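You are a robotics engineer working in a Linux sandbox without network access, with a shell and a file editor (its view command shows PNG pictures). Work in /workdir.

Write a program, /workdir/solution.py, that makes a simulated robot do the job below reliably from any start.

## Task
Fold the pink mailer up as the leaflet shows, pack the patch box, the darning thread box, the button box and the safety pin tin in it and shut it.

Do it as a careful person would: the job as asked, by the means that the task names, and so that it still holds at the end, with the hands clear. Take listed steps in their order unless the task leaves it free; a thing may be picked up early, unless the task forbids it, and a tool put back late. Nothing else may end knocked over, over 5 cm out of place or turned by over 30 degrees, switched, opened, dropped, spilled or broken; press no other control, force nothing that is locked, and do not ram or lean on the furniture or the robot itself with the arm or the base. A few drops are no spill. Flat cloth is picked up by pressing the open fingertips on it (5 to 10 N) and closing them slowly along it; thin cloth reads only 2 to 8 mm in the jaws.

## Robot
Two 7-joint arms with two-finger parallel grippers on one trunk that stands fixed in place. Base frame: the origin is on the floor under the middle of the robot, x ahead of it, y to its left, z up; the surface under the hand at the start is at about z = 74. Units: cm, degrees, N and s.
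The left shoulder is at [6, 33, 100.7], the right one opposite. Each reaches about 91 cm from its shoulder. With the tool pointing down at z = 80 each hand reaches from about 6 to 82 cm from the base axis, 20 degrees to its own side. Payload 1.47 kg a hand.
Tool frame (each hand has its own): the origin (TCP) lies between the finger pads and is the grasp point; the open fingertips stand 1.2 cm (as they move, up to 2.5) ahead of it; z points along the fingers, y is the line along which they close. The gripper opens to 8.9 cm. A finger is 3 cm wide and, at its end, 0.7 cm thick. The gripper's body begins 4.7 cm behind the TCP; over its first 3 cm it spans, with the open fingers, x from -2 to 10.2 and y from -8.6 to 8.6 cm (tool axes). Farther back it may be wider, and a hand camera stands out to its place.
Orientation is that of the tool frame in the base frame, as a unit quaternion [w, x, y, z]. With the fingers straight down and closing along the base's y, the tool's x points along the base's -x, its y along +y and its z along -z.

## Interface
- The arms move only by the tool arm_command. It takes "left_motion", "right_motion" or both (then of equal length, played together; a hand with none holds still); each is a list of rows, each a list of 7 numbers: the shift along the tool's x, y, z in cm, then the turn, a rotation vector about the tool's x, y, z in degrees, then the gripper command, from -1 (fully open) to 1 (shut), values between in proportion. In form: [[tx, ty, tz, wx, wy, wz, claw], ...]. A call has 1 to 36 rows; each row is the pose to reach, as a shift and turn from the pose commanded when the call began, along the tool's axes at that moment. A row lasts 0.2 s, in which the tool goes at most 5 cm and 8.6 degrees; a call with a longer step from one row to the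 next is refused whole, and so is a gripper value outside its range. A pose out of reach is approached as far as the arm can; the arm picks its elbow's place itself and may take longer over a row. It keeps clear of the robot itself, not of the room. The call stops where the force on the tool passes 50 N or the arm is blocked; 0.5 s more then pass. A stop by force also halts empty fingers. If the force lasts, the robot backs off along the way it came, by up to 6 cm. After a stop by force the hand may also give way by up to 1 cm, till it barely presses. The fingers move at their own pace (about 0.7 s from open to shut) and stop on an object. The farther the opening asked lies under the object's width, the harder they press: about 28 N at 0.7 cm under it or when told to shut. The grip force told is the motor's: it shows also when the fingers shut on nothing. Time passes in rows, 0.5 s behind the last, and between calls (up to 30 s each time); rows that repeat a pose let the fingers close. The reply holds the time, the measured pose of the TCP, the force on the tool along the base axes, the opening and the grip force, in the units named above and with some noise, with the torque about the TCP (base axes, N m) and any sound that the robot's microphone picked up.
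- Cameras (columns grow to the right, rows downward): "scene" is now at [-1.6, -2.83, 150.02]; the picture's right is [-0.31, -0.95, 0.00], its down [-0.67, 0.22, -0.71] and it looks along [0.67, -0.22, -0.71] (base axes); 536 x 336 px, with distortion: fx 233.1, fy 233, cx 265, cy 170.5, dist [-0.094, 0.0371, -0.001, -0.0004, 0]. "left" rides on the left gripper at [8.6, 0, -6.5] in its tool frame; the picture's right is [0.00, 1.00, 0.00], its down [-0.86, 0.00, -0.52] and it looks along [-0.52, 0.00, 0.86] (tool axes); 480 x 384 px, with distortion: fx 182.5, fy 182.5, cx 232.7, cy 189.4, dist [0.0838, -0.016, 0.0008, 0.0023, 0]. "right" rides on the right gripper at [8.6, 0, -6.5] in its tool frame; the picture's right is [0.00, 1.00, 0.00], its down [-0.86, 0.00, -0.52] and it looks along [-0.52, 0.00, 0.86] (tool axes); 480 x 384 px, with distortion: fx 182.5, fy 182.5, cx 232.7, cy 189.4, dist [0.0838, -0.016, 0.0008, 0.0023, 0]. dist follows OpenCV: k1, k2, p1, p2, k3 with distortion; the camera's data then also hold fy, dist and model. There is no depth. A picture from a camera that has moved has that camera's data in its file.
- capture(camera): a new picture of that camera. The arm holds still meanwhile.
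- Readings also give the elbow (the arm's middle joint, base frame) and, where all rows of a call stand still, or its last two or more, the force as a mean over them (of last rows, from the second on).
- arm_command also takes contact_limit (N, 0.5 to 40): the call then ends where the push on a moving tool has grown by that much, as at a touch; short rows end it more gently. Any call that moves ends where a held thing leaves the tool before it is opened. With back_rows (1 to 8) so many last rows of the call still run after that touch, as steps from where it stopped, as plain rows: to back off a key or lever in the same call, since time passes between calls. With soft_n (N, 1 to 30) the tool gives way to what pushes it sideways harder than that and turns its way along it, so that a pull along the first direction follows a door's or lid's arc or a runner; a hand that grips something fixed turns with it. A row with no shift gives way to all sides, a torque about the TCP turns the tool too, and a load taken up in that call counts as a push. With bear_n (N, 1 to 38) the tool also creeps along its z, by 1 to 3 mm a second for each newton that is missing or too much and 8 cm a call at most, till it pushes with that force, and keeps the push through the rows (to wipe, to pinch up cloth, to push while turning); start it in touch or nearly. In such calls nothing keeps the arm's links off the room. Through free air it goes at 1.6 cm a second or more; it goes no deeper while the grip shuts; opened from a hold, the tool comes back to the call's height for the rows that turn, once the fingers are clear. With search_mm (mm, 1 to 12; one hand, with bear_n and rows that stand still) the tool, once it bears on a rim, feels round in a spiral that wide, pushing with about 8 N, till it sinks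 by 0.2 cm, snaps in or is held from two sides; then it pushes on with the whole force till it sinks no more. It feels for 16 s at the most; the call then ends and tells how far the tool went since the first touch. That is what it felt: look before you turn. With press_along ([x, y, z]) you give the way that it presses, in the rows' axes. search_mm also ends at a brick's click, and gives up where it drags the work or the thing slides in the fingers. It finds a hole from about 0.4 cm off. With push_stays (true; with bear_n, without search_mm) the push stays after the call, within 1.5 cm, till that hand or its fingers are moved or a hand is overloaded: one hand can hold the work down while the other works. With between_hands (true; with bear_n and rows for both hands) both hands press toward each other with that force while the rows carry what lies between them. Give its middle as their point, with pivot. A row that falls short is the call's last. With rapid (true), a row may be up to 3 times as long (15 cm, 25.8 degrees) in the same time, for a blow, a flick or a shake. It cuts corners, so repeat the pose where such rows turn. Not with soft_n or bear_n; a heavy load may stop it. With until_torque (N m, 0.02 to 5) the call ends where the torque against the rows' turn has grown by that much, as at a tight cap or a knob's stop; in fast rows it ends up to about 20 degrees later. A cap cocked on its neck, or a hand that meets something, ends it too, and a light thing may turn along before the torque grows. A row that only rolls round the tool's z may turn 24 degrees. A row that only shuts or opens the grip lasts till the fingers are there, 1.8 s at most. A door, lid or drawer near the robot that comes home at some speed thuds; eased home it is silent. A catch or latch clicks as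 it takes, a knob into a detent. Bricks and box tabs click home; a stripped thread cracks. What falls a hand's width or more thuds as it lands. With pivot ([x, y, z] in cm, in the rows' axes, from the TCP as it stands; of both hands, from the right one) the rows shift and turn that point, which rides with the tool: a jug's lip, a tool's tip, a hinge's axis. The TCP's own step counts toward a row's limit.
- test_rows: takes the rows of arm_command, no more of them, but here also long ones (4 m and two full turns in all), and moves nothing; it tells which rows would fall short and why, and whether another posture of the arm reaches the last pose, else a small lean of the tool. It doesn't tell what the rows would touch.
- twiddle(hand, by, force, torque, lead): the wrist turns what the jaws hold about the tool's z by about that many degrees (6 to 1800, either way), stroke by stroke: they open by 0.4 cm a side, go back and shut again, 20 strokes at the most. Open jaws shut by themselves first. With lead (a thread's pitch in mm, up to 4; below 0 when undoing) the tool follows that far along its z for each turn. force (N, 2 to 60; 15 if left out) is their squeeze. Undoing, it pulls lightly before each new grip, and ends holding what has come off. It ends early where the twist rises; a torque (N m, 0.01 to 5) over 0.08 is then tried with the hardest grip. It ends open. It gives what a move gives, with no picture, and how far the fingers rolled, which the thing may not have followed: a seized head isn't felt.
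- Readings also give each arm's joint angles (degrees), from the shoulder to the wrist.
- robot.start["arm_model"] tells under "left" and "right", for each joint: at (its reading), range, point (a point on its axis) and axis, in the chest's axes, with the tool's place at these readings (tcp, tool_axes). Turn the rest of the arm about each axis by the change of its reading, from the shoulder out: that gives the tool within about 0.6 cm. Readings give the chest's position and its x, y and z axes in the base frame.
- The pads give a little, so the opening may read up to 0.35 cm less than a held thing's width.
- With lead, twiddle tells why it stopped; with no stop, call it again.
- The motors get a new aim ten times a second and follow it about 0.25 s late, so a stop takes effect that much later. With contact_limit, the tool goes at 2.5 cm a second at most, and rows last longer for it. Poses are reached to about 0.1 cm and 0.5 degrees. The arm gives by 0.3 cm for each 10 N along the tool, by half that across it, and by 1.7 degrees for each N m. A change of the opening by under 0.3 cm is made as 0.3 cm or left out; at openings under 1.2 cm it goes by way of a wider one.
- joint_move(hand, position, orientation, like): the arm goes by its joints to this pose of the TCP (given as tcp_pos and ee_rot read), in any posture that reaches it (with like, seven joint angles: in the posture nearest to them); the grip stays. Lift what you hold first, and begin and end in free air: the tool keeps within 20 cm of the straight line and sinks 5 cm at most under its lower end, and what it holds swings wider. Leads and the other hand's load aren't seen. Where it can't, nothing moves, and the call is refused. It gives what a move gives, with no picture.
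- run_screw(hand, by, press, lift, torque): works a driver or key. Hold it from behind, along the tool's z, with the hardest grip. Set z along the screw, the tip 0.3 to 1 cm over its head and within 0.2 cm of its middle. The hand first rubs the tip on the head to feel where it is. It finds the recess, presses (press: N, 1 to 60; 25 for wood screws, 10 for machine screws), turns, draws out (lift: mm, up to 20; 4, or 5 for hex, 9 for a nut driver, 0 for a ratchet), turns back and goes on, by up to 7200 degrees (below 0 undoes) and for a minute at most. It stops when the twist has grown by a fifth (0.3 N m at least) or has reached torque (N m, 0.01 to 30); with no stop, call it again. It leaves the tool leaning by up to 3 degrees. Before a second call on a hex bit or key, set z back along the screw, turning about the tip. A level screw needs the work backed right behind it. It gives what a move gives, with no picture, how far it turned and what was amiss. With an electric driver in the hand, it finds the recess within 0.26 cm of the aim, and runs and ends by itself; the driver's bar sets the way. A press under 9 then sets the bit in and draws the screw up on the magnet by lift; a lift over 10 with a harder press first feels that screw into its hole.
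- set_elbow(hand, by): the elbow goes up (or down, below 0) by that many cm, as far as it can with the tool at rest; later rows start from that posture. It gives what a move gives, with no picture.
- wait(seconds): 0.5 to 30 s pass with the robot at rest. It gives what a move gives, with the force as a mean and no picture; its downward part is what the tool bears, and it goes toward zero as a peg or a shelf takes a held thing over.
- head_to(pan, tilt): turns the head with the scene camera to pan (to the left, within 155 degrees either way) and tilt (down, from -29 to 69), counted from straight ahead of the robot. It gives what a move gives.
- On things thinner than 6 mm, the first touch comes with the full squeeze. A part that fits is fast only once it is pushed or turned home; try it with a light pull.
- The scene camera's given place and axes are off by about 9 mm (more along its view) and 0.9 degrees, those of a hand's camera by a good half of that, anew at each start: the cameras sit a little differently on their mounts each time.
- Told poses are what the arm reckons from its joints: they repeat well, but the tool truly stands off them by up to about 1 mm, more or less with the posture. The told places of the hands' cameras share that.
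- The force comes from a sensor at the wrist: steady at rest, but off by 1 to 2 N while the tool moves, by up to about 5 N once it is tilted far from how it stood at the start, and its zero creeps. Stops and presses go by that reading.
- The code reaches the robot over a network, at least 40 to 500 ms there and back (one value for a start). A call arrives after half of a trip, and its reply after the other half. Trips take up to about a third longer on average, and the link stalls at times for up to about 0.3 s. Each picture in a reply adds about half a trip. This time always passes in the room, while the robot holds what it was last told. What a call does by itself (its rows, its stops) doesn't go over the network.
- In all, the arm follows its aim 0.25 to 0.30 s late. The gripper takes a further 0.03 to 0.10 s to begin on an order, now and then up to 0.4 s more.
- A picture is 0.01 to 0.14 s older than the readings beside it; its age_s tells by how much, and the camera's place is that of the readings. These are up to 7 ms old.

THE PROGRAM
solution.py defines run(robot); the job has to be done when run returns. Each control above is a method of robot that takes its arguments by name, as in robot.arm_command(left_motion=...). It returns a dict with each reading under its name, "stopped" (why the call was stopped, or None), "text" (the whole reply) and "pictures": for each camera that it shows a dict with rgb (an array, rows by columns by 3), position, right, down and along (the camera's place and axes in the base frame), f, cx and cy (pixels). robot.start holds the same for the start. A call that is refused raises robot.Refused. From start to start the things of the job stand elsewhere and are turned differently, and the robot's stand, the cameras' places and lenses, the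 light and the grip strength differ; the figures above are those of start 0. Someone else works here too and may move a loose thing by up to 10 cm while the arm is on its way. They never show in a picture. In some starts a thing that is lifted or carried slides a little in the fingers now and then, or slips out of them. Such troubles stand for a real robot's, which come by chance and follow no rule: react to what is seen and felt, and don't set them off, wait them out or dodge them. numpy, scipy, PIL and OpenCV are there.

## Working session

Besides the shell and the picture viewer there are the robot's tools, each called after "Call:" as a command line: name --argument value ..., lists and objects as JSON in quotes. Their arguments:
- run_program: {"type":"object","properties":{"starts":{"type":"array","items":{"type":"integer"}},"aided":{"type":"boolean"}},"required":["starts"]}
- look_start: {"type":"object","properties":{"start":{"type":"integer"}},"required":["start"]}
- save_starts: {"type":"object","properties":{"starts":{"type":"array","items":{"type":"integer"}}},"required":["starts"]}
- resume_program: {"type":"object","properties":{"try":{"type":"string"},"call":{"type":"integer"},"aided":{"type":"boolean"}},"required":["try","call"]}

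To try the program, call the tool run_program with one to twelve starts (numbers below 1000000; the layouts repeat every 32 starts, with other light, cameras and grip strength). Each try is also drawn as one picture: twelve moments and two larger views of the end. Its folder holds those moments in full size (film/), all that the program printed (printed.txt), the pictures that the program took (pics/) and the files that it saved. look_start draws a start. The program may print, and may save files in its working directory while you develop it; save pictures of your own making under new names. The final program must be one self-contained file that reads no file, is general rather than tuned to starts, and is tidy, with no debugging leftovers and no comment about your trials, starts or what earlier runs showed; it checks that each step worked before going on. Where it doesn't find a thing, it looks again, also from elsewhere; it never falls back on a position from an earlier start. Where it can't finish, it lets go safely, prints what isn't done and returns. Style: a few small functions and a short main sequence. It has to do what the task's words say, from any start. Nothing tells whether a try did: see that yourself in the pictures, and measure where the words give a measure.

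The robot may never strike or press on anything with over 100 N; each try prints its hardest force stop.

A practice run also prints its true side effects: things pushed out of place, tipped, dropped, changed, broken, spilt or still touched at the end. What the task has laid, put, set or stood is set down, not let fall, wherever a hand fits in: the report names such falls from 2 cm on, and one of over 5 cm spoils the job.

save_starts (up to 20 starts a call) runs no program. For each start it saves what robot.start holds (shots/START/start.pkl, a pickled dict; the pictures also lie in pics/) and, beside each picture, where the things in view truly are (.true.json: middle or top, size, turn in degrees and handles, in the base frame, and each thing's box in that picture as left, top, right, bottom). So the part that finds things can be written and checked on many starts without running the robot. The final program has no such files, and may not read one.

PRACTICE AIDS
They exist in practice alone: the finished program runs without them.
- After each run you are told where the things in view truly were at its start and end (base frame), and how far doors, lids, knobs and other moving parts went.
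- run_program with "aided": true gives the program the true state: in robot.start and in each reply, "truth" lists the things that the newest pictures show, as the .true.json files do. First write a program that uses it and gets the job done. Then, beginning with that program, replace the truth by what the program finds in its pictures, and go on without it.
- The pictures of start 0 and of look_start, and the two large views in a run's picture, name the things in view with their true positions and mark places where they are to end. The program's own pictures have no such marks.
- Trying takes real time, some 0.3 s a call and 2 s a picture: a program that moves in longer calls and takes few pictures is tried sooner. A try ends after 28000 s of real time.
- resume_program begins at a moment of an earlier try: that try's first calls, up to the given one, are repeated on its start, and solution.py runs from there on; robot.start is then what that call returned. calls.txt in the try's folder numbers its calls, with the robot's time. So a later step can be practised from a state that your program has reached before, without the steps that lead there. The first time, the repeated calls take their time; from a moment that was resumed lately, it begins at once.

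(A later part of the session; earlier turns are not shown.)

```bash
cd /workdir && sed -n 1,420p solution.py
```

```text
"""Fold the pink mailer as its leaflet shows, pack the four items in it and shut it.

Lengths are in cm and angles in degrees. Places on the mailer are given in its own frame: the origin lies on the
table under the middle of its base, x points toward the lid and y to the side of the hand that does the work.
"""
import re
from collections import namedtuple
from contextlib import suppress

import cv2
import numpy as np
from scipy.ndimage import map_coordinates
from scipy.optimize import least_squares
from scipy.spatial.transform import Rotation

TABLE = 74.0
DOWN = np.diag([-1.0, 1.0, -1.0])
UP = np.eye(7)[2]
POSTURE = (0, -10, 0, 130, 20, 65, -80)
OVER_BLANK, BEFORE_BOX = (-1, 25, 19, 0, 35, 270), (-10, 17, 19, 0, 30, 270)


class Failed(Exception):
    """A step did not have its effect."""


def check(condition, trouble):
    if not condition:
        raise Failed(trouble)


def turn(axis, degrees):
    return Rotation.from_euler(axis, degrees, degrees=True).as_matrix()


def cs(degrees):
    return np.array([np.cos(np.radians(degrees)), np.sin(np.radians(degrees))])


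def wrapped(degrees):
    return (degrees + 180) % 360 - 180


def fingertip(width):
    """How far the fingertips stand ahead of the TCP at this opening."""
    link = np.arccos((width / 2 - 0.9) / 5.5) - np.radians(49.85)
    return 1.2 + 3.5465 * np.sin(link) + 4.2039 * (np.cos(link) - 1)


def attitude(lean_x, lean_y, spin):
    """Tool axes with the wrist leaning toward +x and +y and the camera at the bearing spin."""
    return Rotation.from_rotvec([-lean_y, lean_x, 0], degrees=True).as_matrix() @ turn('z', spin - 180) @ DOWN


def tool_pose(way):
    axes = attitude(*way[3:6])
    return way[:3] - axes[:, 2] * fingertip(way[6]), axes


class Hand:
    """One arm. A waypoint is (fingertip x, y, z, lean x, lean y, spin, opening)."""

    def __init__(self, cell, name):
        self.cell, self.name = cell, name
        self.side = 1 if name == 'left' else -1
        self.opening = float(self.read('width'))

    def read(self, key):
        return np.array(self.cell.last[f'{self.name}_{key}'], float)

    def pose(self):
        return self.read('tcp_pos'), Rotation.from_quat(np.roll(self.read('ee_rot'), -1)).as_matrix()

    def here(self):
        """The measured pose as a waypoint in the base frame, with the opening last asked."""
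        place, axes = self.pose()
        up = -axes[:2, 2]
        lean = up / max(np.linalg.norm(up), 1e-9) * np.degrees(np.arccos(np.clip(-axes[2, 2], -1, 1)))
        flat = attitude(*lean, 0).T @ axes
        spin = np.degrees(np.arctan2(-flat[1, 0], flat[0, 0]))
        wound = self.side * (self.read('joint angles')[6] + 350)
        spin += 360 * round((wound - spin) / 360)
        return np.array([*(place + axes[:, 2] * fingertip(self.opening)), *lean, spin, self.opening])

    def height(self):
        return self.here()[2] - TABLE

    def way(self, frame, x, y, z, lean_x, lean_y, spin, width):
        """A waypoint given in a frame on the table, with y and spin counted toward this hand's own side."""
        flat = turn('z', frame[2])[:2, :2]
        return np.array([*(frame[:2] + flat @ [x, self.side * y]), TABLE + z,
                         *(flat @ [lean_x, self.side * lean_y]), frame[2] + self.side * spin, width])

    def steps(self, ways, speed):
        """Waypoints one row apart, along straight legs from here through these."""
        out, last = [], self.here()
        for way in ways:
            shift = np.linalg.norm(tool_pose(way)[0] - tool_pose(last)[0]) / speed
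            count = int(max(1, np.ceil(max(shift, np.linalg.norm((way - last)[3:6]) / 7.5))))
            out += [last + (way - last) * k / count for k in range(1, count + 1)]
            last = way
        return out

    def rows(self, ways):
        place, axes = self.pose()
        rows = []
        for way in ways:
            to_place, to_axes = tool_pose(way)
            twist = Rotation.from_matrix(axes.T @ to_axes).as_rotvec(degrees=True)
            rows.append([*(axes.T @ (to_place - place)), *twist, np.clip(1 - 2 * way[6] / 8.9, -1, 1)])
        return np.array(rows).tolist()

    def follow(self, ways, speed=4.0, **options):
        """Play the waypoints at that many cm a row; tells whether a touch ended the move."""
        todo = self.steps(ways, speed)
        while todo:
            part = (todo + todo[-1:])[:36]
            reply = self.cell.call('arm_command', **{f'{self.name}_motion': self.rows(part)}, **options)
            stop = reply['stopped'] or ''
            row = re.search(r'in row (\d+)', stop)
            done = max(int(row[1]) - 2, 0) if row else len(part)
            self.opening = part[:done + 1][-1][6]
            if 'as was asked' in stop:
                return True
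            check(not stop or 'left the tool' in stop, stop)
            todo = self.steps(todo[done:], 4.0)
        check(options or np.linalg.norm((self.here() - ways[-1])[:3]) < 4, f'the {self.name} hand fell short')
        return False

    def go(self, *spots, speed=4.0, **options):
        """Follow waypoints given in the mailer's frame."""
        return self.follow([self.way(self.cell.frame, *spot) for spot in spots], speed, **options)

    def bear(self, ways, force, along=(0, 0, -1), **options):
        """Follow the waypoints while pushing with that force along a direction of the base frame."""
        self.follow(ways, 1.0, bear_n=force, press_along=(self.pose()[1].T @ along).tolist(), **options)

    def press(self, force):
        """Bear straight down and ease off any side load; the push stays until the hand moves again."""
        self.bear([self.here()] * 4, force, push_stays=True)
        for _ in range(6):
            way = self.here()
            way[:2] += self.read('contact_force')[:2] / 12
            self.bear([way] * 4, force, push_stays=True)
            if self.read('contact_force')[2] > 0.6 * force:
                return
        raise Failed(f'the {self.name} hand finds nothing to bear on')

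    def open(self, width, lift=0.1):
        """Open the fingers where they are."""
        way = self.here() + lift * UP
        way[:3] += self.pose()[1][:, 2] * (fingertip(width) - fingertip(self.opening))
        way[6] = width
        self.follow([way] * 3)

    def rise(self, height):
        if self.height() < height - 1:
            self.follow([self.here() + (height - self.height()) * UP])

    def park(self, higher=0):
        """Wait beside the mailer, the camera looking at it and the elbow over the shoulder."""
        way = self.way(self.cell.frame, *self.cell.lookout, self.opening) + higher * UP
        if abs(self.here() - way).max() > 3:
            self.rise(14)
            place, axes = tool_pose(way)
            reply = self.cell.call('joint_move', hand=self.name, position=place.tolist(), like=POSTURE,
                                   orientation=np.roll(Rotation.from_matrix(axes).as_quat(), 1).tolist())
            check(not reply['stopped'], reply['stopped'])

    def view(self):
        return self.cell.view(self.name)


class Cell:
    """The robot, and what is known of the mailer: its frame (x, y, yaw), its outline and where to see that from."""

    def __init__(self, robot):
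        self.robot, self.last, self.clicks = robot, robot.start, 0
        self.hands = self.left, self.right = Hand(self, 'left'), Hand(self, 'right')
        self.left.other, self.right.other = self.right, self.left
        self.mounts = {camera: np.zeros(6) for camera in ('left', 'right', 'scene')}
        self.frame, self.outline, self.lookout = np.array([50.0, 0, 0]), BLANK, OVER_BLANK

    def call(self, control, **arguments):
        try:
            self.last = {**self.last, **getattr(self.robot, control)(**arguments)}
        except self.robot.Refused as refusal:
            raise Failed(f'a move was refused: {refusal}') from None
        self.clicks += 'click' in self.last['text']
        return self.last

    def wait(self, seconds):
        self.call('wait', seconds=seconds)

    def view(self, camera):
        return View(self.call('capture', camera=camera)['pictures'][camera], self.mounts[camera])


# ---------------------------------------------------------------- seeing

Shape = namedtuple('Shape', 'tint points normals heights')
PINK, SHADED_PINK = (0.15, 0.32), (0.22, 0.27)


def shape(tint, *edges):
    """An outline to look for. Each edge is (x0, y0, x1, y1, height), with the thing on its right."""
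    points, normals, heights = [], [], []
    for *ends, height in edges:
        first, second = np.reshape(ends, (2, 2))
        length = np.linalg.norm(second - first)
        for share in np.linspace(0, 1, int(length / 0.6) + 3)[1:-1]:
            points.append(first + share * (second - first))
            normals.append((second - first)[::-1] * [-1, 1] / length)
            heights.append(height)
    return Shape(np.array(tint), np.array(points), np.array(normals), np.array(heights))


def mirrored(edges):
    return [(x1, -y1, x0, -y0, height) for x0, y0, x1, y1, height in edges]


def prism(tint, corners, height):
    return shape(tint, *[(*corners[k - 1], *corners[k], height) for k in range(len(corners))])


def block(tint, length, width, height):
    return prism(tint, np.array([(1, 1), (1, -1), (-1, -1), (-1, 1)]) * (length / 2, width / 2), height)


def placed(points, poses):
    """Points of a thing's own frame as seen from the base frame, for one pose (x, y, yaw) or many."""
    poses = np.asarray(poses, float)[..., None, :]
    cos, sin = cs(poses[..., 2])
    x, y = np.moveaxis(points, -1, 0)
    return np.stack([poses[..., 0] + cos * x - sin * y, poses[..., 1] + sin * x + cos * y], -1)


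def grid(*axes):
    return np.stack(np.meshgrid(*axes, indexing='ij'), -1).reshape(-1, len(axes))


class View:
    """A picture. Colours are kept as log red/green, log blue/green and log green, less those of the table."""

    def __init__(self, picture, mount):
        self.picture, self.mount = picture, mount
        logs = np.log(cv2.GaussianBlur(np.float32(picture['rgb']), (0, 0), 0.6) + 4)
        self.colours = np.dstack([logs[..., 0] - logs[..., 1], logs[..., 2] - logs[..., 1], logs[..., 1]])
        seen = self.colour(grid(np.arange(35, 80), np.arange(-50, 50)), 0)
        warm = seen[(seen > (0.03, -0.7, 3.6)).all(1) & (seen[:, 0] < 0.45)]
        if len(warm):
            self.colours -= np.median(warm[warm[:, 1] < np.percentile(warm[:, 1], 10) + 0.15], 0)

    def camera(self):
        """Place and axes of the camera, corrected by how it sits on its mount."""
        axes = np.transpose([self.picture[key] for key in ('right', 'down', 'along')])
        return (self.picture['position'] + axes @ self.mount[:3],
                axes @ Rotation.from_rotvec(self.mount[3:], degrees=True).as_matrix())

    def rays(self, spots, height):
        place, axes = self.camera()
        level = np.broadcast_to(TABLE + height, spots.shape[:-1])[..., None]
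        return (np.concatenate([spots, level], -1) - place) @ axes

    def colour(self, spots, height):
        """The colours seen at these x, y and heights over the table; NaN where out of view."""
        rays, lens = self.rays(spots, height), self.picture
        x, y = np.moveaxis(rays[..., :2] / np.maximum(rays[..., 2:], 1e-3), -1, 0)
        k1, k2, p1, p2, _ = lens['dist']
        r = np.minimum(x * x + y * y, 4)
        gain = 1 + k1 * r + k2 * r * r
        column = lens['cx'] + lens['f'] * (x * gain + 2 * p1 * x * y + p2 * (r + 2 * x * x))
        row = lens['cy'] + lens['fy'] * (y * gain + 2 * p2 * x * y + p1 * (r + 2 * y * y))
        return np.stack([map_coordinates(self.colours[..., k], [row, column], order=1, cval=np.nan)
                         for k in range(3)], -1)

    def outline(self, thing, poses):
        """Points, normals and heights of the silhouette: a side that faces the camera shows its foot."""
        points = placed(thing.points, poses)
        normals = placed(thing.points + thing.normals, poses) - points
        facing = ((self.camera()[0][:2] - points) * normals).sum(-1) > 0
        return points, normals, np.where(facing, 0.1, thing.heights)


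def is_table(colour, within=0.15):
    return (np.hypot(colour[..., 0], colour[..., 1]) < within) & (colour[..., 2] > -1.3)


def is_tinted(colour, tint):
    along = colour[..., :2] @ tint / np.dot(tint, tint)
    off = np.linalg.norm(colour[..., :2] - along[..., None] * tint, axis=-1) / np.linalg.norm(tint)
    return (along > 0.6) & (along < 2) & (off < 0.6 * along) & (colour[..., 2] > -1.3)


def belonging(colour, tint):
    """1 where the colour is this tint, less where glare may hide it or wash it out, else 0."""
    glare = (colour[..., 2] > 0.15) & (colour[..., 0] < 0) | is_tinted(colour, 0.6 * tint)
    return np.maximum(is_tinted(colour, tint), 0.6 * (glare & ~is_table(colour)))


def search(views, thing, poses):
    """Those of these poses at which most of the outline has the thing's colour within and table without, best first."""
    inner = placed(0.8 * thing.points[::len(thing.points) // 3], poses)
    poses = poses[np.any([is_tinted(view.colour(inner, thing.heights.mean()), thing.tint) for view in views], (0, 2))]
    few = Shape(thing.tint, *[part[::1 + len(part) // 40] for part in thing[1:]])
    margin = 0.4 + 0.03 * abs(thing.points).max()
    score = 0
    for view in views:
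        points, normals, heights = view.outline(few, poses)
        score += (belonging(view.colour(points - margin * normals, heights), thing.tint)
                  * is_table(view.colour(points + margin * normals, heights))).mean(1)
    return poses[np.argsort(-score)[:100]]


def edges(view, thing, pose, reach):
    """Where the picture shows the outline, within reach of this pose: camera rays, heights and point numbers."""
    points, normals, heights = view.outline(thing, pose)
    steps = np.linspace(reach, -reach - 0.5, 48)
    colours = view.colour(points[:, None] + steps[:, None] * normals[:, None], heights[:, None])
    outside = colours[:, :4].mean(1)
    share = (colours - outside[:, None])[..., :2] @ thing.tint / (thing.tint @ thing.tint)
    first, each = (share > 0.5).argmax(1), np.arange(len(points))
    deeper = first + int(np.ceil(0.45 / (steps[0] - steps[1])))
    good = is_table(outside) & (first > 3) & (deeper < 48) & is_tinted(colours[each, deeper % 48], thing.tint)
    each, first = each[good], first[good]
    over = (share[each, first] - 0.5) / (share[each, first] - share[each, first - 1])
    offset = steps[first] + np.nan_to_num(over) * (steps[0] - steps[1])
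    return view.rays(points[each] + offset[:, None] * normals[each], heights[each]), heights[each], each


def misfit(view, thing, pose, rays, heights, each):
    place, axes = view.camera()
    rays = rays @ axes.T
    hits = place[:2] + rays[:, :2] * ((TABLE + heights - place[2]) / rays[:, 2])[:, None]
    own = (hits - pose[:2]) @ turn('z', pose[2])[:2, :2]
    return ((own - thing.points[each]) * thing.normals[each]).sum(1)


def fit(views, thing, pose, mounts=()):
    """Refine a pose, and with it these camera mounts. Also tells which points agree in which view."""
    def errors(values):
        for k, mount in enumerate(mounts):
            mount[:] = values[3 + 6 * k:9 + 6 * k]
        parts = [misfit(view, thing, values[:3], *seen) for view, seen in zip(views, found)]
        return np.concatenate([*parts, 0.02 * (values[:3] - pose), 0.1 * values[3:]])

    values = np.concatenate([pose, *mounts])
    for reach in (2.5, 1.5, 0.8, 0.8):
        found = [edges(view, thing, values[:3], reach) for view in views]
        values = least_squares(errors, values, loss='cauchy', f_scale=reach / 8).x
    errors(values)
    agreeing = np.zeros((len(views), len(thing.points)), bool)
    for row, view, seen in zip(agreeing, views, found):
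        row[seen[2]] = abs(misfit(view, thing, values[:3], *seen)) < 0.3
    return values[:3], agreeing


def spot(views, thing, poses):
    """The pose of a thing in these views, near one of these poses, or None."""
    fits = [fit(views, thing, pose) for pose in search(views, thing, poses)[:3]]
    if fits:
        pose, agreeing = max(fits, key=lambda found: found[1].sum())
        if agreeing.any(0).mean() > 0.1 + 0.23 * len(views):
            return np.array([*pose[:2], wrapped(pose[2])])


def likeness(view, item, poses, blur):
    """How much of an item's top and foot falls on edges of the picture and has the item's colour within."""
    points, normals, heights = view.outline(item, poses)
    steps = [view.colour(points + blur * normals, height) - view.colour(points - blur * normals, height)
             for height in (heights, item.heights)]
    sharp = np.tanh(2.5 * np.nan_to_num(np.linalg.norm(steps, axis=-1))).mean(0)
    return (sharp * belonging(view.colour(points - max(blur, 0.3) * normals, item.heights), item.tint)).mean(1)


def spot_item(view, item, poses):
    """The pose of an item that lies on the table, near one of these poses, or None."""
    poses = search([view], item, poses)
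    if len(poses):
        pose, best = poses[likeness(view, item, poses, 0.6).argmax()], []
        for blur in (0.6, 0.25, 0.12):
            poses = pose + blur / 3 * grid(range(-6, 7), range(-6, 7), range(-120, 121, 15))
            scores = likeness(view, item, poses, blur)
            pose = poses[scores.argmax()]
            best.append(scores.max())
        points, normals, heights = view.outline(item, pose)
        if np.mean(best[1:]) > 0.49 and is_table(view.colour(points + 0.6 * normals, heights), 0.25).mean() > 0.5:
            return pose


# Edges that show while the mailer is flat, while its sides are still flat, and once it stands.
CHAIN = [(-5.3, 14.4, -5.3, 17, 0.3), (-4.9, 17.8, -4.6, 25.2, 0.3), (-4.5, 25.3, -1.4, 25.3, 0.3),
         (1.4, 25.3, 4.5, 25.3, 0.3), (4.6, 25.2, 4.9, 17.8, 0.3), (5.3, 17, 5.3, 14.4, 0.3)]
FLAPS = [(-12.8, 1.3, -12.8, 8.8, 0.3), (-10.9, 13.7, -5.8, 13.7, 0.3), (5.8, 13.7, 10.9, 13.7, 0.3),
         (23.2, 7.75, 27.8, 7.75, 0.3), (29.85, 5.7, 29.85, 0, 0.3)]
FACE = [(-5.28, -9, -5.28, -1.5, 7.8), (-5.28, 1.5, -5.28, 9, 7.8)]
FLANK = [(-5.2, 9.47, 5, 9.47, 7.85)]
BLANK = shape(PINK, *CHAIN, *FLAPS, *mirrored(CHAIN + FLAPS))
CHAINS = shape(PINK, *CHAIN, *mirrored(CHAIN))
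HALF_BOX = shape(PINK, *FACE, *FLANK, *mirrored(CHAIN))
BOX = shape(SHADED_PINK, *FACE, *FLANK, *mirrored(FLANK))

ITEMS = {
    'patch box': block((-0.42, 0.68), 9.0, 5.2, 1.6),
    'darning thread box': block((-0.75, -0.1), 8.5, 5.0, 1.7),
    'button box': block((-0.16, 0.23), 7.0, 4.4, 1.6),
    'safety pin tin': prism((-0.02, -0.95), 2.42 * cs(np.arange(0, -360, -15)).T, 1.6),
}

NEARBY = grid(np.arange(-12, 12.1, 1.5), np.arange(-12, 12.1, 1.5), np.arange(-30, 31, 5))
ANYWHERE = grid(np.arange(30, 80, 2), np.arange(-30, 31, 2), np.arange(-180, 180, 6))


def locate(c, poses, hands):
    """Look at the mailer with these hands, if need be from higher up. Gives its pose and the views."""
    for higher in (0, 9):
        for hand in hands:
            hand.park(higher)
        views = [hand.view() for hand in hands]
        pose = spot(views, c.outline, poses)
```

```bash
cd /workdir && sed -n 420,760p solution.py
```

```text
        pose = spot(views, c.outline, poses)
        if pose is not None:
            return pose, views
    raise Failed('the mailer is not in sight')


def look(c, hands=None):
    """Take up the mailer's frame anew. Gives the views of these hands, or of both."""
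    c.frame, views = locate(c, c.frame + NEARBY, hands or c.hands)
    return views


def pink_at(c, view, xs, ys, height):
    """The share of these points of the mailer's frame at which the view shows card."""
    colours = view.colour(placed(grid(xs, ys), c.frame), height)
    return (is_tinted(colours, PINK) | is_tinted(colours, SHADED_PINK)).mean()


# ---------------------------------------------------------------- laying the blank square

# The blank's centre of friction, its radius of friction, and edges to push on: (x, y, way x, way y).
MIDDLE, SPREAD = np.array([4.0, 0.0]), 15
PUSH_AT = [(-12.8, 3, 1, 0), (-12.8, 7.5, 1, 0), (-9.5, 13.7, 0, -1), (9.5, 13.7, 0, -1), (-5.3, 16.2, 1, 0),
           (5.3, 16.2, -1, 0), (-4.7, 23, 1, 0), (4.7, 23, -1, 0), (3, 25.3, 0, -1), (26.3, 7.75, 0, -1),
           (29.85, 1, -1, 0)]
SURVEY = [(-8, 5, 22, 0, 0, 180), (-4, 10, 26, 0, 30, 270), (-8, 8, 24, -25, 0, 360), (0, 22, 14, 0, 35, 270)]


def stand_by(c, blank):
    """Set the frame that the hands wait in to where they see this blank well."""
    middle = placed([MIDDLE], blank)[0]
    c.frame = np.array([np.clip(middle[0], 47, 55), np.clip(middle[1], -10, 10), 0])


def survey(c):
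    """Look at the blank from several sides, which also tells how the hand cameras sit. Gives pose and views."""
    sightings = (spot([c.view(camera)], BLANK, ANYWHERE) for camera in ('scene', 'left', 'right'))
    stand_by(c, next((pose for pose in sightings if pose is not None), np.zeros(3)))
    blank, views = locate(c, ANYWHERE, c.hands)
    stand_by(c, blank)
    for hand in c.hands:
        for place in SURVEY:
            hand.go((*place, 8.9))
            views.append(hand.view())
        hand.park()
    blank, agreeing = fit(views, BLANK, blank, [c.mounts['left'], c.mounts['right']])
    check(agreeing.mean(1).min() > 0.15, 'the blank moved while it was looked at')
    return blank, views


def clear_space(views, blank):
    """The near, far, right and left bounds of the bare table round the blank."""
    spots = grid(np.arange(15, 105), np.arange(-60, 60))
    colours = np.array([view.colour(spots, 0) for view in views])
    taken = ~(is_table(colours) | is_tinted(colours, PINK)).any(0)
    x, y = spots[cv2.medianBlur(np.uint8(taken).reshape(90, -1), 3).ravel() > 0].T
    middle = placed([MIDDLE], blank)[0]
    near = x[(abs(y - middle[1]) < 18) & (x < middle[0] - 10)].max(initial=15) + 0.5
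    far = x[(abs(y - middle[1]) < 18) & (x > middle[0] + 10)].min(initial=105) - 0.5
    beside = y[(x > near + 4) & (x < far - 8)] - middle[1]
    return (near, far, middle[1] + beside[beside < -15].max(initial=-45),
            middle[1] + beside[beside > 15].min(initial=45))


def work_place(space):
    """In good reach, with most of the front wall on the table and room for the hands at both sides."""
    near, far, right, left = space
    room = max((left - right) / 2 - 31, 0)
    return np.array([max(near + 10.5, min(46, far - 34)), np.clip(0, *((left + right) / 2 + [-room, room])), 0])


def pushed(poses, pushes):
    """Where the blank comes to lie; a push is (x, y, way x, way y, length) in the blank's own frame."""
    x, y, way_x, way_y, length = np.moveaxis(pushes, -1, 0)
    lever = (x - MIDDLE[0]) * way_y - y * way_x
    slide = length * SPREAD ** 2 / (SPREAD ** 2 + lever ** 2)
    swing = slide * lever / SPREAD ** 2
    shift = MIDDLE[0] * (1 - np.exp(1j * swing)) + slide * (way_x + 1j * way_y) * np.exp(0.5j * swing)
    shift = shift * np.exp(1j * np.radians(poses[..., 2]))
    return poses + np.stack(np.broadcast_arrays(shift.real, shift.imag, np.degrees(swing)), -1)


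def best_push(blank, goal, space):
    """The first of the two pushes on its edges that bring the blank nearest to the goal."""
    near, far, right, left = space
    half = np.array([(*edge, length) for edge in PUSH_AT for length in (1, 2, 3.5, 5.5, 8, 11)])
    pushes = np.vstack([half, half * [1, -1, 1, -1, 1]])

    def after(poses):
        ends = pushed(poses[..., None, :], pushes)
        first = placed(pushes[:, :2] - 2.6 * pushes[:, 2:4], poses)
        last = placed(pushes[:, None, :2], ends)[..., 0, :]
        x, y = np.moveaxis(first, -1, 0)
        reach = np.linalg.norm([first, last] - np.stack([6 + 0 * y, 33 * np.sign(y)], -1), axis=-1).max(0)
        barred = (x < near) | (x > far - 10) | (y < right + 2) | (y > left - 2) | (reach > 68.5)
        x, y = np.moveaxis(placed(BLANK.points[::8], ends), -1, 0)
        middle = placed([MIDDLE], ends)[..., 0, :]
        crowding = np.max([2 * (x - far + 3), right - y, y - left], (0, -1)).clip(0)
        crowding += (near + 13 - middle[..., 0]).clip(0)
        miss = np.linalg.norm(middle - placed([MIDDLE], goal), axis=-1)
        return ends, miss + 0.2 * abs(wrapped(ends[..., 2] - goal[2])) + 2 * crowding + 100 * barred

    ends, first = after(blank)
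    return pushes[(0.4 * first + np.minimum(after(ends)[1].min(1), first)).argmin()]


def push_blank(c, blank, push):
    """Set shut fingers on the table behind an edge and push it along."""
    poses = pushed(blank, push * [[1, 1, 1, 1, share] for share in (0, 0, 0.33, 0.67, 1, 1)])
    finger = np.array([placed([push[:2] - back * push[2:4]], pose)[0]
                       for back, pose in zip((2.6, 1.5, 1.5, 1.5, 1.5, 2), poses)])
    hand = c.left if finger[0, 1] > 0 else c.right
    spins = hand.side * (poses[:, 2] + np.degrees(np.arctan2(push[3], push[2])))
    spins += (spins.mean() - 215) % 180 + 215 - spins.mean()
    path = [hand.way([*place, 0], 0, 0, 0.1, 0, 0, spin, 0) for place, spin in zip(finger, spins)]
    hand.follow([path[0] + 8 * UP, path[0] + 1.5 * UP])
    if not hand.follow(path[:1], 0.5, contact_limit=8) or hand.height() < 0.2:
        hand.follow(path[1:], 0.5, contact_limit=20)


def lay_square(c):
    """Push the blank by its edges until it lies square in front of the robot."""
    blank, views = survey(c)
    space = clear_space(views, blank)
    goal = work_place(space)
    for _ in range(25):
        if abs(goal - blank)[:2].max() < 1.6 and abs(wrapped(blank[2])) < 4:
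            c.frame = np.array([*blank[:2], wrapped(blank[2])])
            return
        push_blank(c, blank, best_push(blank, goal, space))
        blank, _ = locate(c, ANYWHERE, c.hands)
        stand_by(c, blank)
    raise Failed('the blank does not come to lie square')


# ---------------------------------------------------------------- front and back walls

# How far the creases round the base lie from its middle, and the height of the walls.
FRONT, BACK, SIDE, RIM = 5.13, 5.16, 9.32, 7.85
HOLD = (0, 35, 270)


def pin(hand, x, y, width, force=32):
    """Hold the flat card down with open fingers."""
    hand.rise(10)
    hand.go((x, y, 10, *HOLD, width))
    hand.go((x, y, 3, *HOLD, width), (x, y, 1.7, *HOLD, width), speed=2.5)
    hand.bear([hand.here()] * 5, 14)
    hand.press(force)


def lift_front_edge(hand):
    """Swing front wall and base up by the friction of one pad and lay them back; their creases keep a bend."""
    def place(advance, z):
        return (-8.355 + advance + 17.8 - np.sqrt(17.8 ** 2 - z ** 2), 3, z + 0.2, -2.6, 0, 270, 8.9)

    inward = np.array([*cs(hand.cell.frame[2]), 0])
    touch = hand.way(hand.cell.frame, *place(0, 0))
    for lower in (0, 0.1, 0.2):
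        hand.go(place(-3.6, 9))
        hand.go(place(-1.3, 2), place(-1.2, -lower), speed=1.5)
        hand.bear([hand.way(hand.cell.frame, *place(-1.2, 0.07 - lower))] * 14, 8, inward)
        start = (hand.here() - touch)[:3] @ inward
        hand.go(*[place(start + 0.15 * min(z, 1) + 0.01 * z, z) for z in (0.2, 0.4, 0.7, *range(1, 13))])
        held = hand.read('contact_force') @ inward < -2.5
        hand.go(*[place(start, z) for z in (12, 10, 8, 6, 4)], place(-2.5, 4), speed=2)
        if held:
            return
    raise Failed('the front edge does not come up')


def behind_front(angle, y):
    """Shut fingers against the outer face of the front wall when it stands at this angle."""
    x, z = np.array([-FRONT, 0.15]) + 6.3 * cs(180 - angle) + 0.6 * cs(270 - angle)
    return (x, y, max(z, 0.7), -40, 0, 270, 0)


def behind_lid(angle, radius=21.5):
    """Shut fingers against the outer face of back wall and lid when they stand at this angle."""
    x, z = np.array([BACK, 0.15]) + radius * cs(angle) + (0.3 + 1.5 * cs(angle)[1]) * cs(angle - 90)
    return (x, np.interp(angle, [15, 30], [6, 4]), max(z, 0.7), np.interp(angle, [10, 40], [-12, 0]),
            np.interp(angle, [5, 25, 100, 130], [45, 80, 80, 15]), 360, 0)


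def start_back_crease(c):
    """Bend the back crease a little, so that a finger gets under front wall and lid."""
    c.left.go((-12, 8, 14, -2.6, 0, 270, 8.9))
    pin(c.right, 9.3, 0, 4.5)
    c.outline = CHAINS
    lift_front_edge(c.left)


def start_front_crease(c):
    hand = c.left
    hand.go((-16, 3, max(hand.height(), 6), -40, 0, 270, 0), (-16, 3, 6, -40, 0, 270, 0),
            (-14.5, 3, 0.7, -40, 0, 270, 0), behind_front(0, 3))
    pin(hand.other, 0, 3, 2, 24)
    hand.go(*[behind_front(angle, 3) for angle in range(10, 81, 10)], speed=1.5)
    bending = hand.read('contact_force')
    hand.go(behind_front(50, 3), (-15, 3, 7, -40, 0, 270, 0))
    check(np.linalg.norm(bending - hand.read('contact_force')) > 1.2, 'the finger missed the front wall')
    hand.go((-12, 12, 16, 0, 0, 270, 0))


def raise_back(c):
    """Bend the back wall so far over that it springs back to upright."""
    hand = c.left
    if hand.other.height() > 3:
        pin(hand.other, 0, 3, 2, 24)
    look(c, [hand])
    hand.go((10, 22, 16, 0, 45, 360, 0), (26, 13, 10, -12, 45, 360, 0), (26, 10, 0.7, -12, 45, 360, 0), behind_lid(0))
    hand.go(*[behind_lid(angle) for angle in range(10, 71, 10)], speed=2)
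    hand.go(*[behind_lid(angle) for angle in range(60, 19, -10)])
    view, = look(c, [hand.other])
    check(pink_at(c, view, [25], [-5, -3, -1], 6.5) > 0.5 or pink_at(c, view, [25], [-5, -3, -1], 0) < 0.5,
          'the finger missed the lid')
    pin(hand.other, 0, 20, 8)
    hand.go(*[behind_lid(angle) for angle in range(30, 131, 10)], behind_lid(134), speed=2)
    hand.go(behind_lid(133, 8), (1.2, 4, 5.5, 0, 15, 360, 0), speed=2)
    hand.go((0.4, 4, 3.2, 0, 15, 360, 0), speed=0.5)
    for _ in range(14):
        hand.follow([hand.here() + max(2.9 - hand.height(), -0.25 * (hand.read('contact_force')[2] < 21)) * UP])
    hand.go(behind_lid(130, 9), *[behind_lid(angle) for angle in range(130, 69, -10)],
            (14, 20, 22, 0, 45, 360, 0), speed=2)
    check(min(pink_at(c, view, [17, 18], [0], 0) for view in look(c)) < 0.6, 'the back wall does not stand')


def raise_front(c):
    """Bend the front wall so far over that it springs back to upright."""
    hand = c.left
    pin(hand.other, 0, 20, 8)
    hand.go((-14, 14, 16, -10, 0, 270, 0), (-15, -3, 9, -40, 0, 270, 0), (-14.5, -3, 1.5, -40, 0, 270, 0),
            behind_front(10, -3))
    hand.go(*[behind_front(angle, -3) for angle in range(20, 146, 5)], speed=1.5)
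    hand.press(13)
    c.wait(10)
    hand.go(*[behind_front(angle, -3) for angle in range(130, 59, -10)], (-12, 6, 12, -40, 0, 270, 0),
            (-8, 22, 16, *HOLD, 0))
    check(max(pink_at(c, view, [-8.5], [-5, 0, 5], 0) for view in look(c)) < 0.5, 'the front wall does not stand')


# ---------------------------------------------------------------- ears and side walls

def pinch_front(hand):
    """Hold the box by its front wall, upright and down on the table."""
    hand.go((-FRONT - 0.5, 14, 16, *HOLD, 6), (-FRONT - 0.5, 4.3, 14, *HOLD, 6))
    hand.go((-FRONT - 0.5, 4.3, 5, *HOLD, 6), (-FRONT, 4.3, 5, *HOLD, 3), speed=2)
    hand.go(*[(-FRONT, 4.3, 5, *HOLD, width) for width in (2, 1.5, 1, 0.5, 0, 0, 0)])
    check(0.15 < hand.read('width') < 0.5, 'the front wall is not between the fingers')
    hand.press(7)


def fold_ear(hand, end):
    """Push the ear at this end (-1 front, 1 back) far into the box, so that it springs back to square."""
    pose = (0, 45, 540, 0)
    path = [(11, 15), (11, 11.2), (9.2, 11.7)] if end > 0 else [(9.5, 15), (9, 12.3)]
    path += [(FRONT + 1.5, 9.46) + 3.6 * cs(90 + angle) + 0.15 * cs(angle) for angle in range(-24, 76, 12)]
    path += [(1.7, 9.6), (1.6, 7.5), (1.6, 6.1)]
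    spots = [(end * x, y, 1.1, *pose) for x, y in path]
    hand.go((end * 10, 19, 6, *pose), spots[0])
    hand.go(*spots[1:], speed=1)
    hand.cell.wait(3)
    hand.go((end * 1.6, 12, 1.5, *pose), (end * 1.6, 18, 5, *pose), speed=2)


def fold_ears(c, hand):
    place = c.frame[:2]
    pinch_front(hand.other)
    hand.go((-8, 22, 16, 0, 45, 360, 0), (-8, 22, 16, 0, 45, 540, 0))
    for end in (-1, 1):
        fold_ear(hand, end)
    hand.go((-4, 22, 16, 0, 45, 540, 0), (-4, 22, 16, 0, 45, 360, 0))
    hand.other.open(5)
    view = look(c)[c.hands.index(hand)]
    check(np.linalg.norm(c.frame[:2] - place) < 0.6, 'the box slid away from the finger')
    check(pink_at(c, view, [-5.9, 6.4], hand.side * np.array([11, 12]), 0) < 0.3, 'an ear still sticks out')


def behind_side(angle):
    """Fingers against the outer face of the inner side wall, which rolls over the outer one from 90 degrees on."""
    hinge, radius = ((SIDE, 0.15), 13.3) if angle <= 90 else ((SIDE, RIM), 5.6)
    pose = (np.interp(angle, [60, 100], [0, -10]), np.interp(angle, [60, 100, 150], [40, 10, 0]),
            np.interp(angle, [60, 120], [270, 180]))
    width = np.interp(angle, [120, 180], [0, 6])
    normal = cs(angle - 90)
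    gap = 0.15 + abs(normal @ attitude(*pose)[1:, :2]) @ [1.5, 0.65]
    y, z = hinge + radius * cs(angle) + gap * normal
    return (-1, y + width / 2, z, *pose, width)


def press_tabs(hand):
    """Press on the top of a side wall with the roots of the fingers; tells whether it went down all the way."""
    hand.go(*[(-0.3, 9, hand.height() + 0.1, -10, 0, 180, 2)] * 3)
    hand.go((-0.3, 9, 2.2, -10, 0, 180, 2))
    hand.bear([hand.here()] * 8, 12)
    down = hand.height() < 1.45
    hand.open(3.5, 0.5)
    return down


def latch_side(hand):
    """Squeeze the inner wall against the outer one, deeper each time, until its tabs click into the base."""
    clicks = hand.cell.clicks
    hand.go((-0.3, 7.2, 3.7, -10, 0, 180, 6), speed=0.7)
    for z in (3.7, 2.6, 2.3, 2.0):
        for widths in (np.linspace(hand.opening, 2, 8), np.linspace(2, 1.5, 8), np.linspace(1.5, 0, 8)):
            hand.go(*[(-0.3, 9.5 - max(width, 1) / 2, z, -10, 0, 180, width) for width in widths])
        hand.cell.wait(2)
        check(hand.read('width') > 0.7, 'the side wall is not between the fingers')
        if hand.read('width') > 1.5:
            hand.open(3)
        elif press_tabs(hand) or hand.cell.clicks > clicks:
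            return
    hand.rise(14)
    raise Failed('the tabs do not click home')


def lift_side(c, hand):
    """Have the other hand tip the box, get a finger under the raised edge and swing that side up."""
    holder = hand.other
    level = holder.here()
    holder.follow([level + holder.way(c.frame, 0, 1.15, 0.93, 0, 12, 0, 0) - holder.way(c.frame, *[0] * 7)], 0.3)
    hand.go((-2, 26, 16, 0, 40, 270, 0), (-1, 27.5, 8, 0, 40, 270, 0), (-1, 27.2, 3.3, 0, 40, 270, 0))
    hand.go(behind_side(20), behind_side(30), speed=1.5)
    holder.follow([level], 0.3)
    holder.press(7)
    hand.go(*[behind_side(angle) for angle in (40, 50, 60)], speed=2)
    check(pink_at(c, hand.view(), [2.5, 3.5], hand.side * np.array([22, 23]), 0) < 0.5, 'the finger missed the side')


def fold_side(c, hand):
    """Raise the outer wall of this side and roll the inner one over the ears."""
    pinch_front(hand.other)
    lift_side(c, hand)
    c.outline, c.lookout = HALF_BOX if hand is c.left else BOX, BEFORE_BOX
    hand.go(*[behind_side(angle) for angle in (70, 80, 90)], speed=2)
    hand.go(*[behind_side(angle) for angle in range(100, 181, 10)], speed=1)
    latch_side(hand)
    hand.rise(14)
    hand.go((-3, 20, 16, 0, 10, 240, 2))
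    hand.other.open(5)
```

```bash
cd /workdir && sed -n 760,1050p solution.py
```

```text
    hand.other.open(5)
    look(c)


# ---------------------------------------------------------------- packing

CARRY = (-10, 0, 180)
ON_TABLE = grid(np.arange(28, 82), np.arange(-64, 65), np.arange(0, 180, 15))
ROUND_ITEM = grid(np.arange(-12, 13), np.arange(-12, 13), np.arange(0, 180, 10))
SEARCH_FROM = [(8, 30, 22, 10, 0, 210), (16, 24, 20, -10, 20, 330), (-8, 26, 24, 0, 10, 270)]


def find_item(c, item, first):
    """Look for an item over both sides of the table, from several places."""
    for place in (*SEARCH_FROM, c.lookout):
        for hand in (first, first.other):
            hand.go((*place, 8.9))
            pose = spot_item(hand.view(), item, ON_TABLE)
            hand.park()
            if pose is not None:
                return pose
    raise Failed('it is not in sight')


def across(hand, item, pose):
    """The frame in which to grip an item, turned so that the camera keeps off the box."""
    lowest = 35 if abs(pose[1] - hand.cell.frame[1]) > 29 else 125
    turned = 55 if item is ITEMS['safety pin tin'] else (hand.side * pose[2] - lowest) % 180
    return np.array([*pose[:2], hand.side * (lowest + turned)])


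def drag(hand, pose, shift):
    """Slide an item along the table by its top."""
    top = hand.way([*pose[:2], hand.cell.frame[2]], 0, 0, 0, -10, 10, 270, 1.5)
    hand.follow([top + 14 * UP, top + 8 * UP])
    hand.follow([top + 0.5 * UP], 0.4, contact_limit=3)
    way = hand.here()
    way[:2] += shift
    hand.bear([hand.here()] * 3 + [way], 5)
    hand.rise(14)


def drag_clear(hand, item, pose):
    """Slide an item toward bare table, to make room for the fingers."""
    hand.rise(14)
    view = hand.view()
    pose = spot_item(view, item, pose + ROUND_ITEM)
    check(pose is not None, 'it is not where it was')
    shifts = 5 * cs(np.arange(0, 360, 30)).T
    spots, frame = shifts[:, None] + grid(range(-4, 5), range(-9, 10)), across(hand, item, pose)
    free = is_table(view.colour(placed(spots, frame), 0)) | (abs(spots) < abs(item.points).max(0) + 1).all(-1)
    drag(hand, pose, turn('z', frame[2])[:2, :2] @ shifts[free.mean(1).argmax()])


def pick_up(hand, item, pose):
    """Come down on an item, looking again on the way, and grip it. Gives the frame that it lay in."""
    def lower(z, room, speed, aside=0):
        way = hand.way(across(hand, item, pose), aside, 0, z, *CARRY, width + room)
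        if hand.follow([way], speed, **{'contact_limit': 6} if z < 5 else {}):
            drag_clear(hand, item, pose)
            raise Failed('there was no room for the fingers')

    def sight(z):
        for aside in (0, 4, -4):
            lower(z, 2.5, 3, aside)
            seen = spot_item(hand.view(), item, pose + ROUND_ITEM)
            if seen is not None:
                return seen
        raise Failed('it is not where it was')

    width = 2 * abs(item.points[:, 1]).max()
    for z in (14, 8, 3.5):
        for _ in range(4):
            last, pose = pose, sight(z)
            if np.linalg.norm((pose - last)[:2]) < 1.5:
                break
            hand.rise(8)
    lower(2.6, 1.3, 1.5)
    lower(0.55, 1.3, 0.5)
    frame = across(hand, item, pose)
    hand.follow([hand.way(frame, 0, 0, 0.55, *CARRY, width + room) for room in (0.6, 0, -1, -1, -1)])
    check(abs(hand.read('width') - width) < 0.4, 'the grip missed it')
    return frame


def carry(hand, ways):
    """Follow the waypoints as long as the hand keeps what it holds; tells whether it did."""
    width = hand.read('width')
    for way in ways:
        hand.follow([way])
        if abs(hand.read('width') - width) > 0.4:
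            print('An item slipped out of the fingers.')
            return False
    return True


def set_down(hand, frame, x, level):
    """Lower what the hand holds until it bears; lets go and tells so only if that is not far over this level."""
    width, hold = hand.read('width'), hand.opening
    if not hand.follow([hand.way(frame, x, 0, level + 1.6, *CARRY, hold)], 0.5, contact_limit=5):
        hand.follow([hand.way(frame, x, 0, 0.1, *CARRY, hold)], 0.3, contact_limit=3)
    rests = hand.height() < min(level + 2, RIM - 1.5)
    if rests:
        hand.open(width + 1, 0.05)
    hand.rise(11.5)
    return rests


def showing(c, item):
    """How much of the inside of the box shows an item's colour from straight above."""
    look(c)
    c.left.go((-4, 6, 13.5, 0, 15, 270, 0), speed=2)
    colours = c.left.view().colour(placed(grid(np.arange(-4.5, 4.6, 0.3), np.arange(-8, 8.1, 0.3)), c.frame), 3)
    c.left.go((*c.lookout, 0))
    return is_tinted(colours, item.tint).mean()


def pack(c, name):
    """Lay an item in the middle of the box, on those that are in it."""
    item, count = ITEMS[name], list(ITEMS).index(name)
    before = showing(c, item)
    pose = find_item(c, item, c.hands[count % 2])
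    hand = c.left if pose[1] > c.frame[1] else c.right
    if abs(pose[1] - c.frame[1]) < 19:
        off_the_box = placed([(-2.5, hand.side * 22)], c.frame)[0] - pose[:2]
        drag(hand, pose, off_the_box)
        pose[:2] += off_the_box
    home = pick_up(hand, item, pose)
    hold = hand.opening
    way_in = [hand.way(home, 0, 0, 10.5, *CARRY, hold), hand.way(c.frame, -1.5, 21, 10.5, *CARRY, hold),
              hand.way(c.frame, 0.35, 0, 10.5, *CARRY, hold)]
    if carry(hand, way_in) and not set_down(hand, c.frame, 0.35, 0.3 + 1.63 * count) and carry(hand, way_in[::-1]):
        set_down(hand, home, 0, 0.3)
    if abs(hand.here()[1] - c.frame[1]) < 12:
        hand.go((-4, 4, 14, *CARRY, hand.opening), (-8, 20, 16, -10, 0, 250, 6))
    check(showing(c, item) > before + 0.04, 'it is not in the box')


# ---------------------------------------------------------------- the lid

TO_RIM = [(-6, 15, 18, -5, 15, 235, 8), (-5, 8, 15, -15, 0, 180, 8)]


def hold_rim(hand):
    """Hold the box down by the rim of its front wall."""
    pose = (-25, 0, 180, 8)
    hand.go(*TO_RIM, (-FRONT, 1, 11, *pose))
    hand.go((-FRONT, 1, 8.5, *pose), speed=1.5)
    hand.press(20)
    check(abs(hand.height() - RIM) < 0.8, 'the hand does not bear on the rim')


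def leave_rim(hand):
    hand.rise(14)
    hand.go(*TO_RIM[::-1])


def round_wing(angle):
    """One finger behind the lid, the other one on the wing when it is bent by this angle."""
    x, y = np.array([BACK, 8.22]) + np.interp(angle, [110, 160], [5.3, 3.4]) * cs(90 + angle) + 0.15 * cs(angle)
    front = x + np.interp(angle, [70, 90], [0.65, 0])
    back = BACK + np.interp(angle, [90, 135], [2, 0.15])
    return ((front + back) / 2, y + 0.75, 11.7, 0, 60, 450, back - front)


def fold_wing(c, hand):
    """Bend a wing almost onto the lid, so that it springs back to square."""
    hold_rim(hand.other)
    hand.go((1, 23, 18, 0, 35, 360, 1), (9, 20, 15, 0, 60, 450, 1), (8.5, 14.3, 11.7, 0, 60, 450, 1))
    hand.go(*[round_wing(angle) for angle in (*range(0, 140, 10), *range(140, 161, 5))], speed=1)
    c.wait(3)
    hand.go(*[round_wing(angle) for angle in range(150, 79, -10)], (3.5, 19, 14, 0, 60, 450, 7), speed=2)
    hand.go((0, 24, 18, 0, 35, 360, 6))
    leave_rim(hand.other)
    view = look(c)[c.hands.index(hand)]
    check(pink_at(c, view, [BACK], hand.side * np.array([12.5, 13.5]), 13) < 0.5, 'the wing still sticks out')


def on_flap(angle, width, y=5.2):
    """Level fingers about the tuck flap when it is bent by this angle."""
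    lid = np.interp(angle, [0, 20], [0, 8])
    x, z = np.array([BACK, RIM]) + 9.96 * cs(90 + lid) + 4.3 * cs(90 + lid + angle)
    return (x, y, z, 0, 90, 450 - lid - angle, width)


def fold_flap(c):
    hand = c.left
    hold_rim(hand.other)
    hand.go((2, 22, 20, 0, 50, 380, 5), on_flap(0, 5, 16), on_flap(0, 5), speed=3)
    hand.go(*[on_flap(0, width) for width in (4, 3, 2, 1, 0, 0, 0)])
    check(0.15 < hand.read('width') < 0.5, 'the flap is not between the fingers')
    hand.go(*[on_flap(angle, 0) for angle in range(5, 91, 5)])
    c.wait(3)
    check(hand.read('width') > 0.15, 'the flap slipped out of the fingers')
    hand.go(*[on_flap(angle, 0) for angle in range(80, 49, -10)], *[on_flap(50, 3)] * 3, on_flap(50, 3, 16))


def leave_flap(c):
    if c.right.height() < 14:
        c.left.go((-4, 24, 22, 0, 30, 360, 7))
        leave_rim(c.right)
    look(c)


def astride_flap(lid, flap, width=5):
    """Open fingers over the crease between lid and flap, one on each, when they are at these angles."""
    x, z = np.array([BACK, RIM]) + 9.96 * cs(90 + lid) + 0.15 / cs(flap / 2)[0] * cs(lid + flap / 2)
    back, front = np.tan(np.radians([lid, 180 - lid - flap]))
    depth = width / (back + front)
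    return (x + depth * back - width / 2, 0, z - depth, 0, 0, 270, width)


def on_lid(lid):
    """The rear one of the open fingers on the lid when it is at this angle."""
    x, z = np.array([BACK, RIM]) + 4.3 * cs(90 + lid) + 0.15 * cs(lid)
    width = np.interp(lid, [62, 80], [5, 8])
    return (x - width / 2, 0, z, 0, 0, 270, width)


def shut_lid(c):
    """Lead the flap in behind the front wall and press the lid home."""
    hand = c.left
    hand.go((-2, 16, 27, 0, 0, 270, 7), (3.5, 0, 26, 0, 0, 270, 7))
    hand.go((3.2, 0, 18, 0, 0, 270, 7), speed=1.5)
    for lid, flap in ((8, 92), (14, 97), (20, 104), (28, 112), (36, 120), (44, 126), (50, 128), (56, 127), (62, 121)):
        hand.go(astride_flap(lid, flap), speed=1)
    for lid in range(68, 93, 6):
        hand.go(on_lid(lid), speed=1)
    hand.rise(18)
    hand.go((-3.5, 0, 18, 0, 0, 180, 8), (-3.5, 0, 9.5, 0, 0, 180, 8), speed=2.5)
    hand.press(12)
    check(hand.height() < RIM + 0.3, 'the lid does not go down')
    c.wait(10)
    hand.rise(14)
    hand.go((-3, 20, 16, 0, 10, 240, 6))
    left, right = look(c)
    outside = (pink_at(c, left, [-1, 0, 1], [12], RIM), pink_at(c, right, [-1, 0, 1], [-12], RIM),
               pink_at(c, left, [-6.5], [0, 3, 6], 0))
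    check(max(outside) < 0.5, 'a wing or the flap is outside the box')


# ---------------------------------------------------------------- the job

def let_go(c):
    """Open the hands and take them up and aside."""
    for hand in sorted(c.hands, key=Hand.height, reverse=True):
        with suppress(Failed):
            if hand.read('width') > hand.opening + 0.1:
                hand.open(min(hand.read('width') + 1.5, 8.9))
            hand.rise(19)
            hand.park()


def attempt(c, name, step, *arguments):
    """Do a step, if need be again after a new look; tells whether it worked."""
    for count in range(6):
        try:
            if count and step is not lay_square:
                look(c)
            step(c, *arguments)
            return True
        except Failed as trouble:
            print(f'Trouble trying to {name}: {trouble}.')
            let_go(c)
    return False


def plan(c):
    return [('lay the blank square', lay_square),
            ('start the back crease', start_back_crease),
            ('start the front crease', start_front_crease),
            ('raise the back wall', raise_back),
            ('raise the front wall', raise_front),
            *[(f'fold the {hand.name} ears', fold_ears, hand) for hand in c.hands],
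            *[(f'fold and latch the {hand.name} side', fold_side, hand) for hand in c.hands],
            *[(f'pack the {name}', pack, name) for name in ITEMS],
            *[(f'fold the {hand.name} wing', fold_wing, hand) for hand in c.hands],
            ('fold the tuck flap', fold_flap),
            ('clear the hands', leave_flap),
            ('shut the lid', shut_lid)]


def run(robot):
    c = Cell(robot)
    todo = plan(c)
    while todo and attempt(c, *todo[0]):
        todo.pop(0)
    print('Not done: ' + '; '.join(step[0] for step in todo) if todo else 'The mailer is folded, packed and shut.')
```

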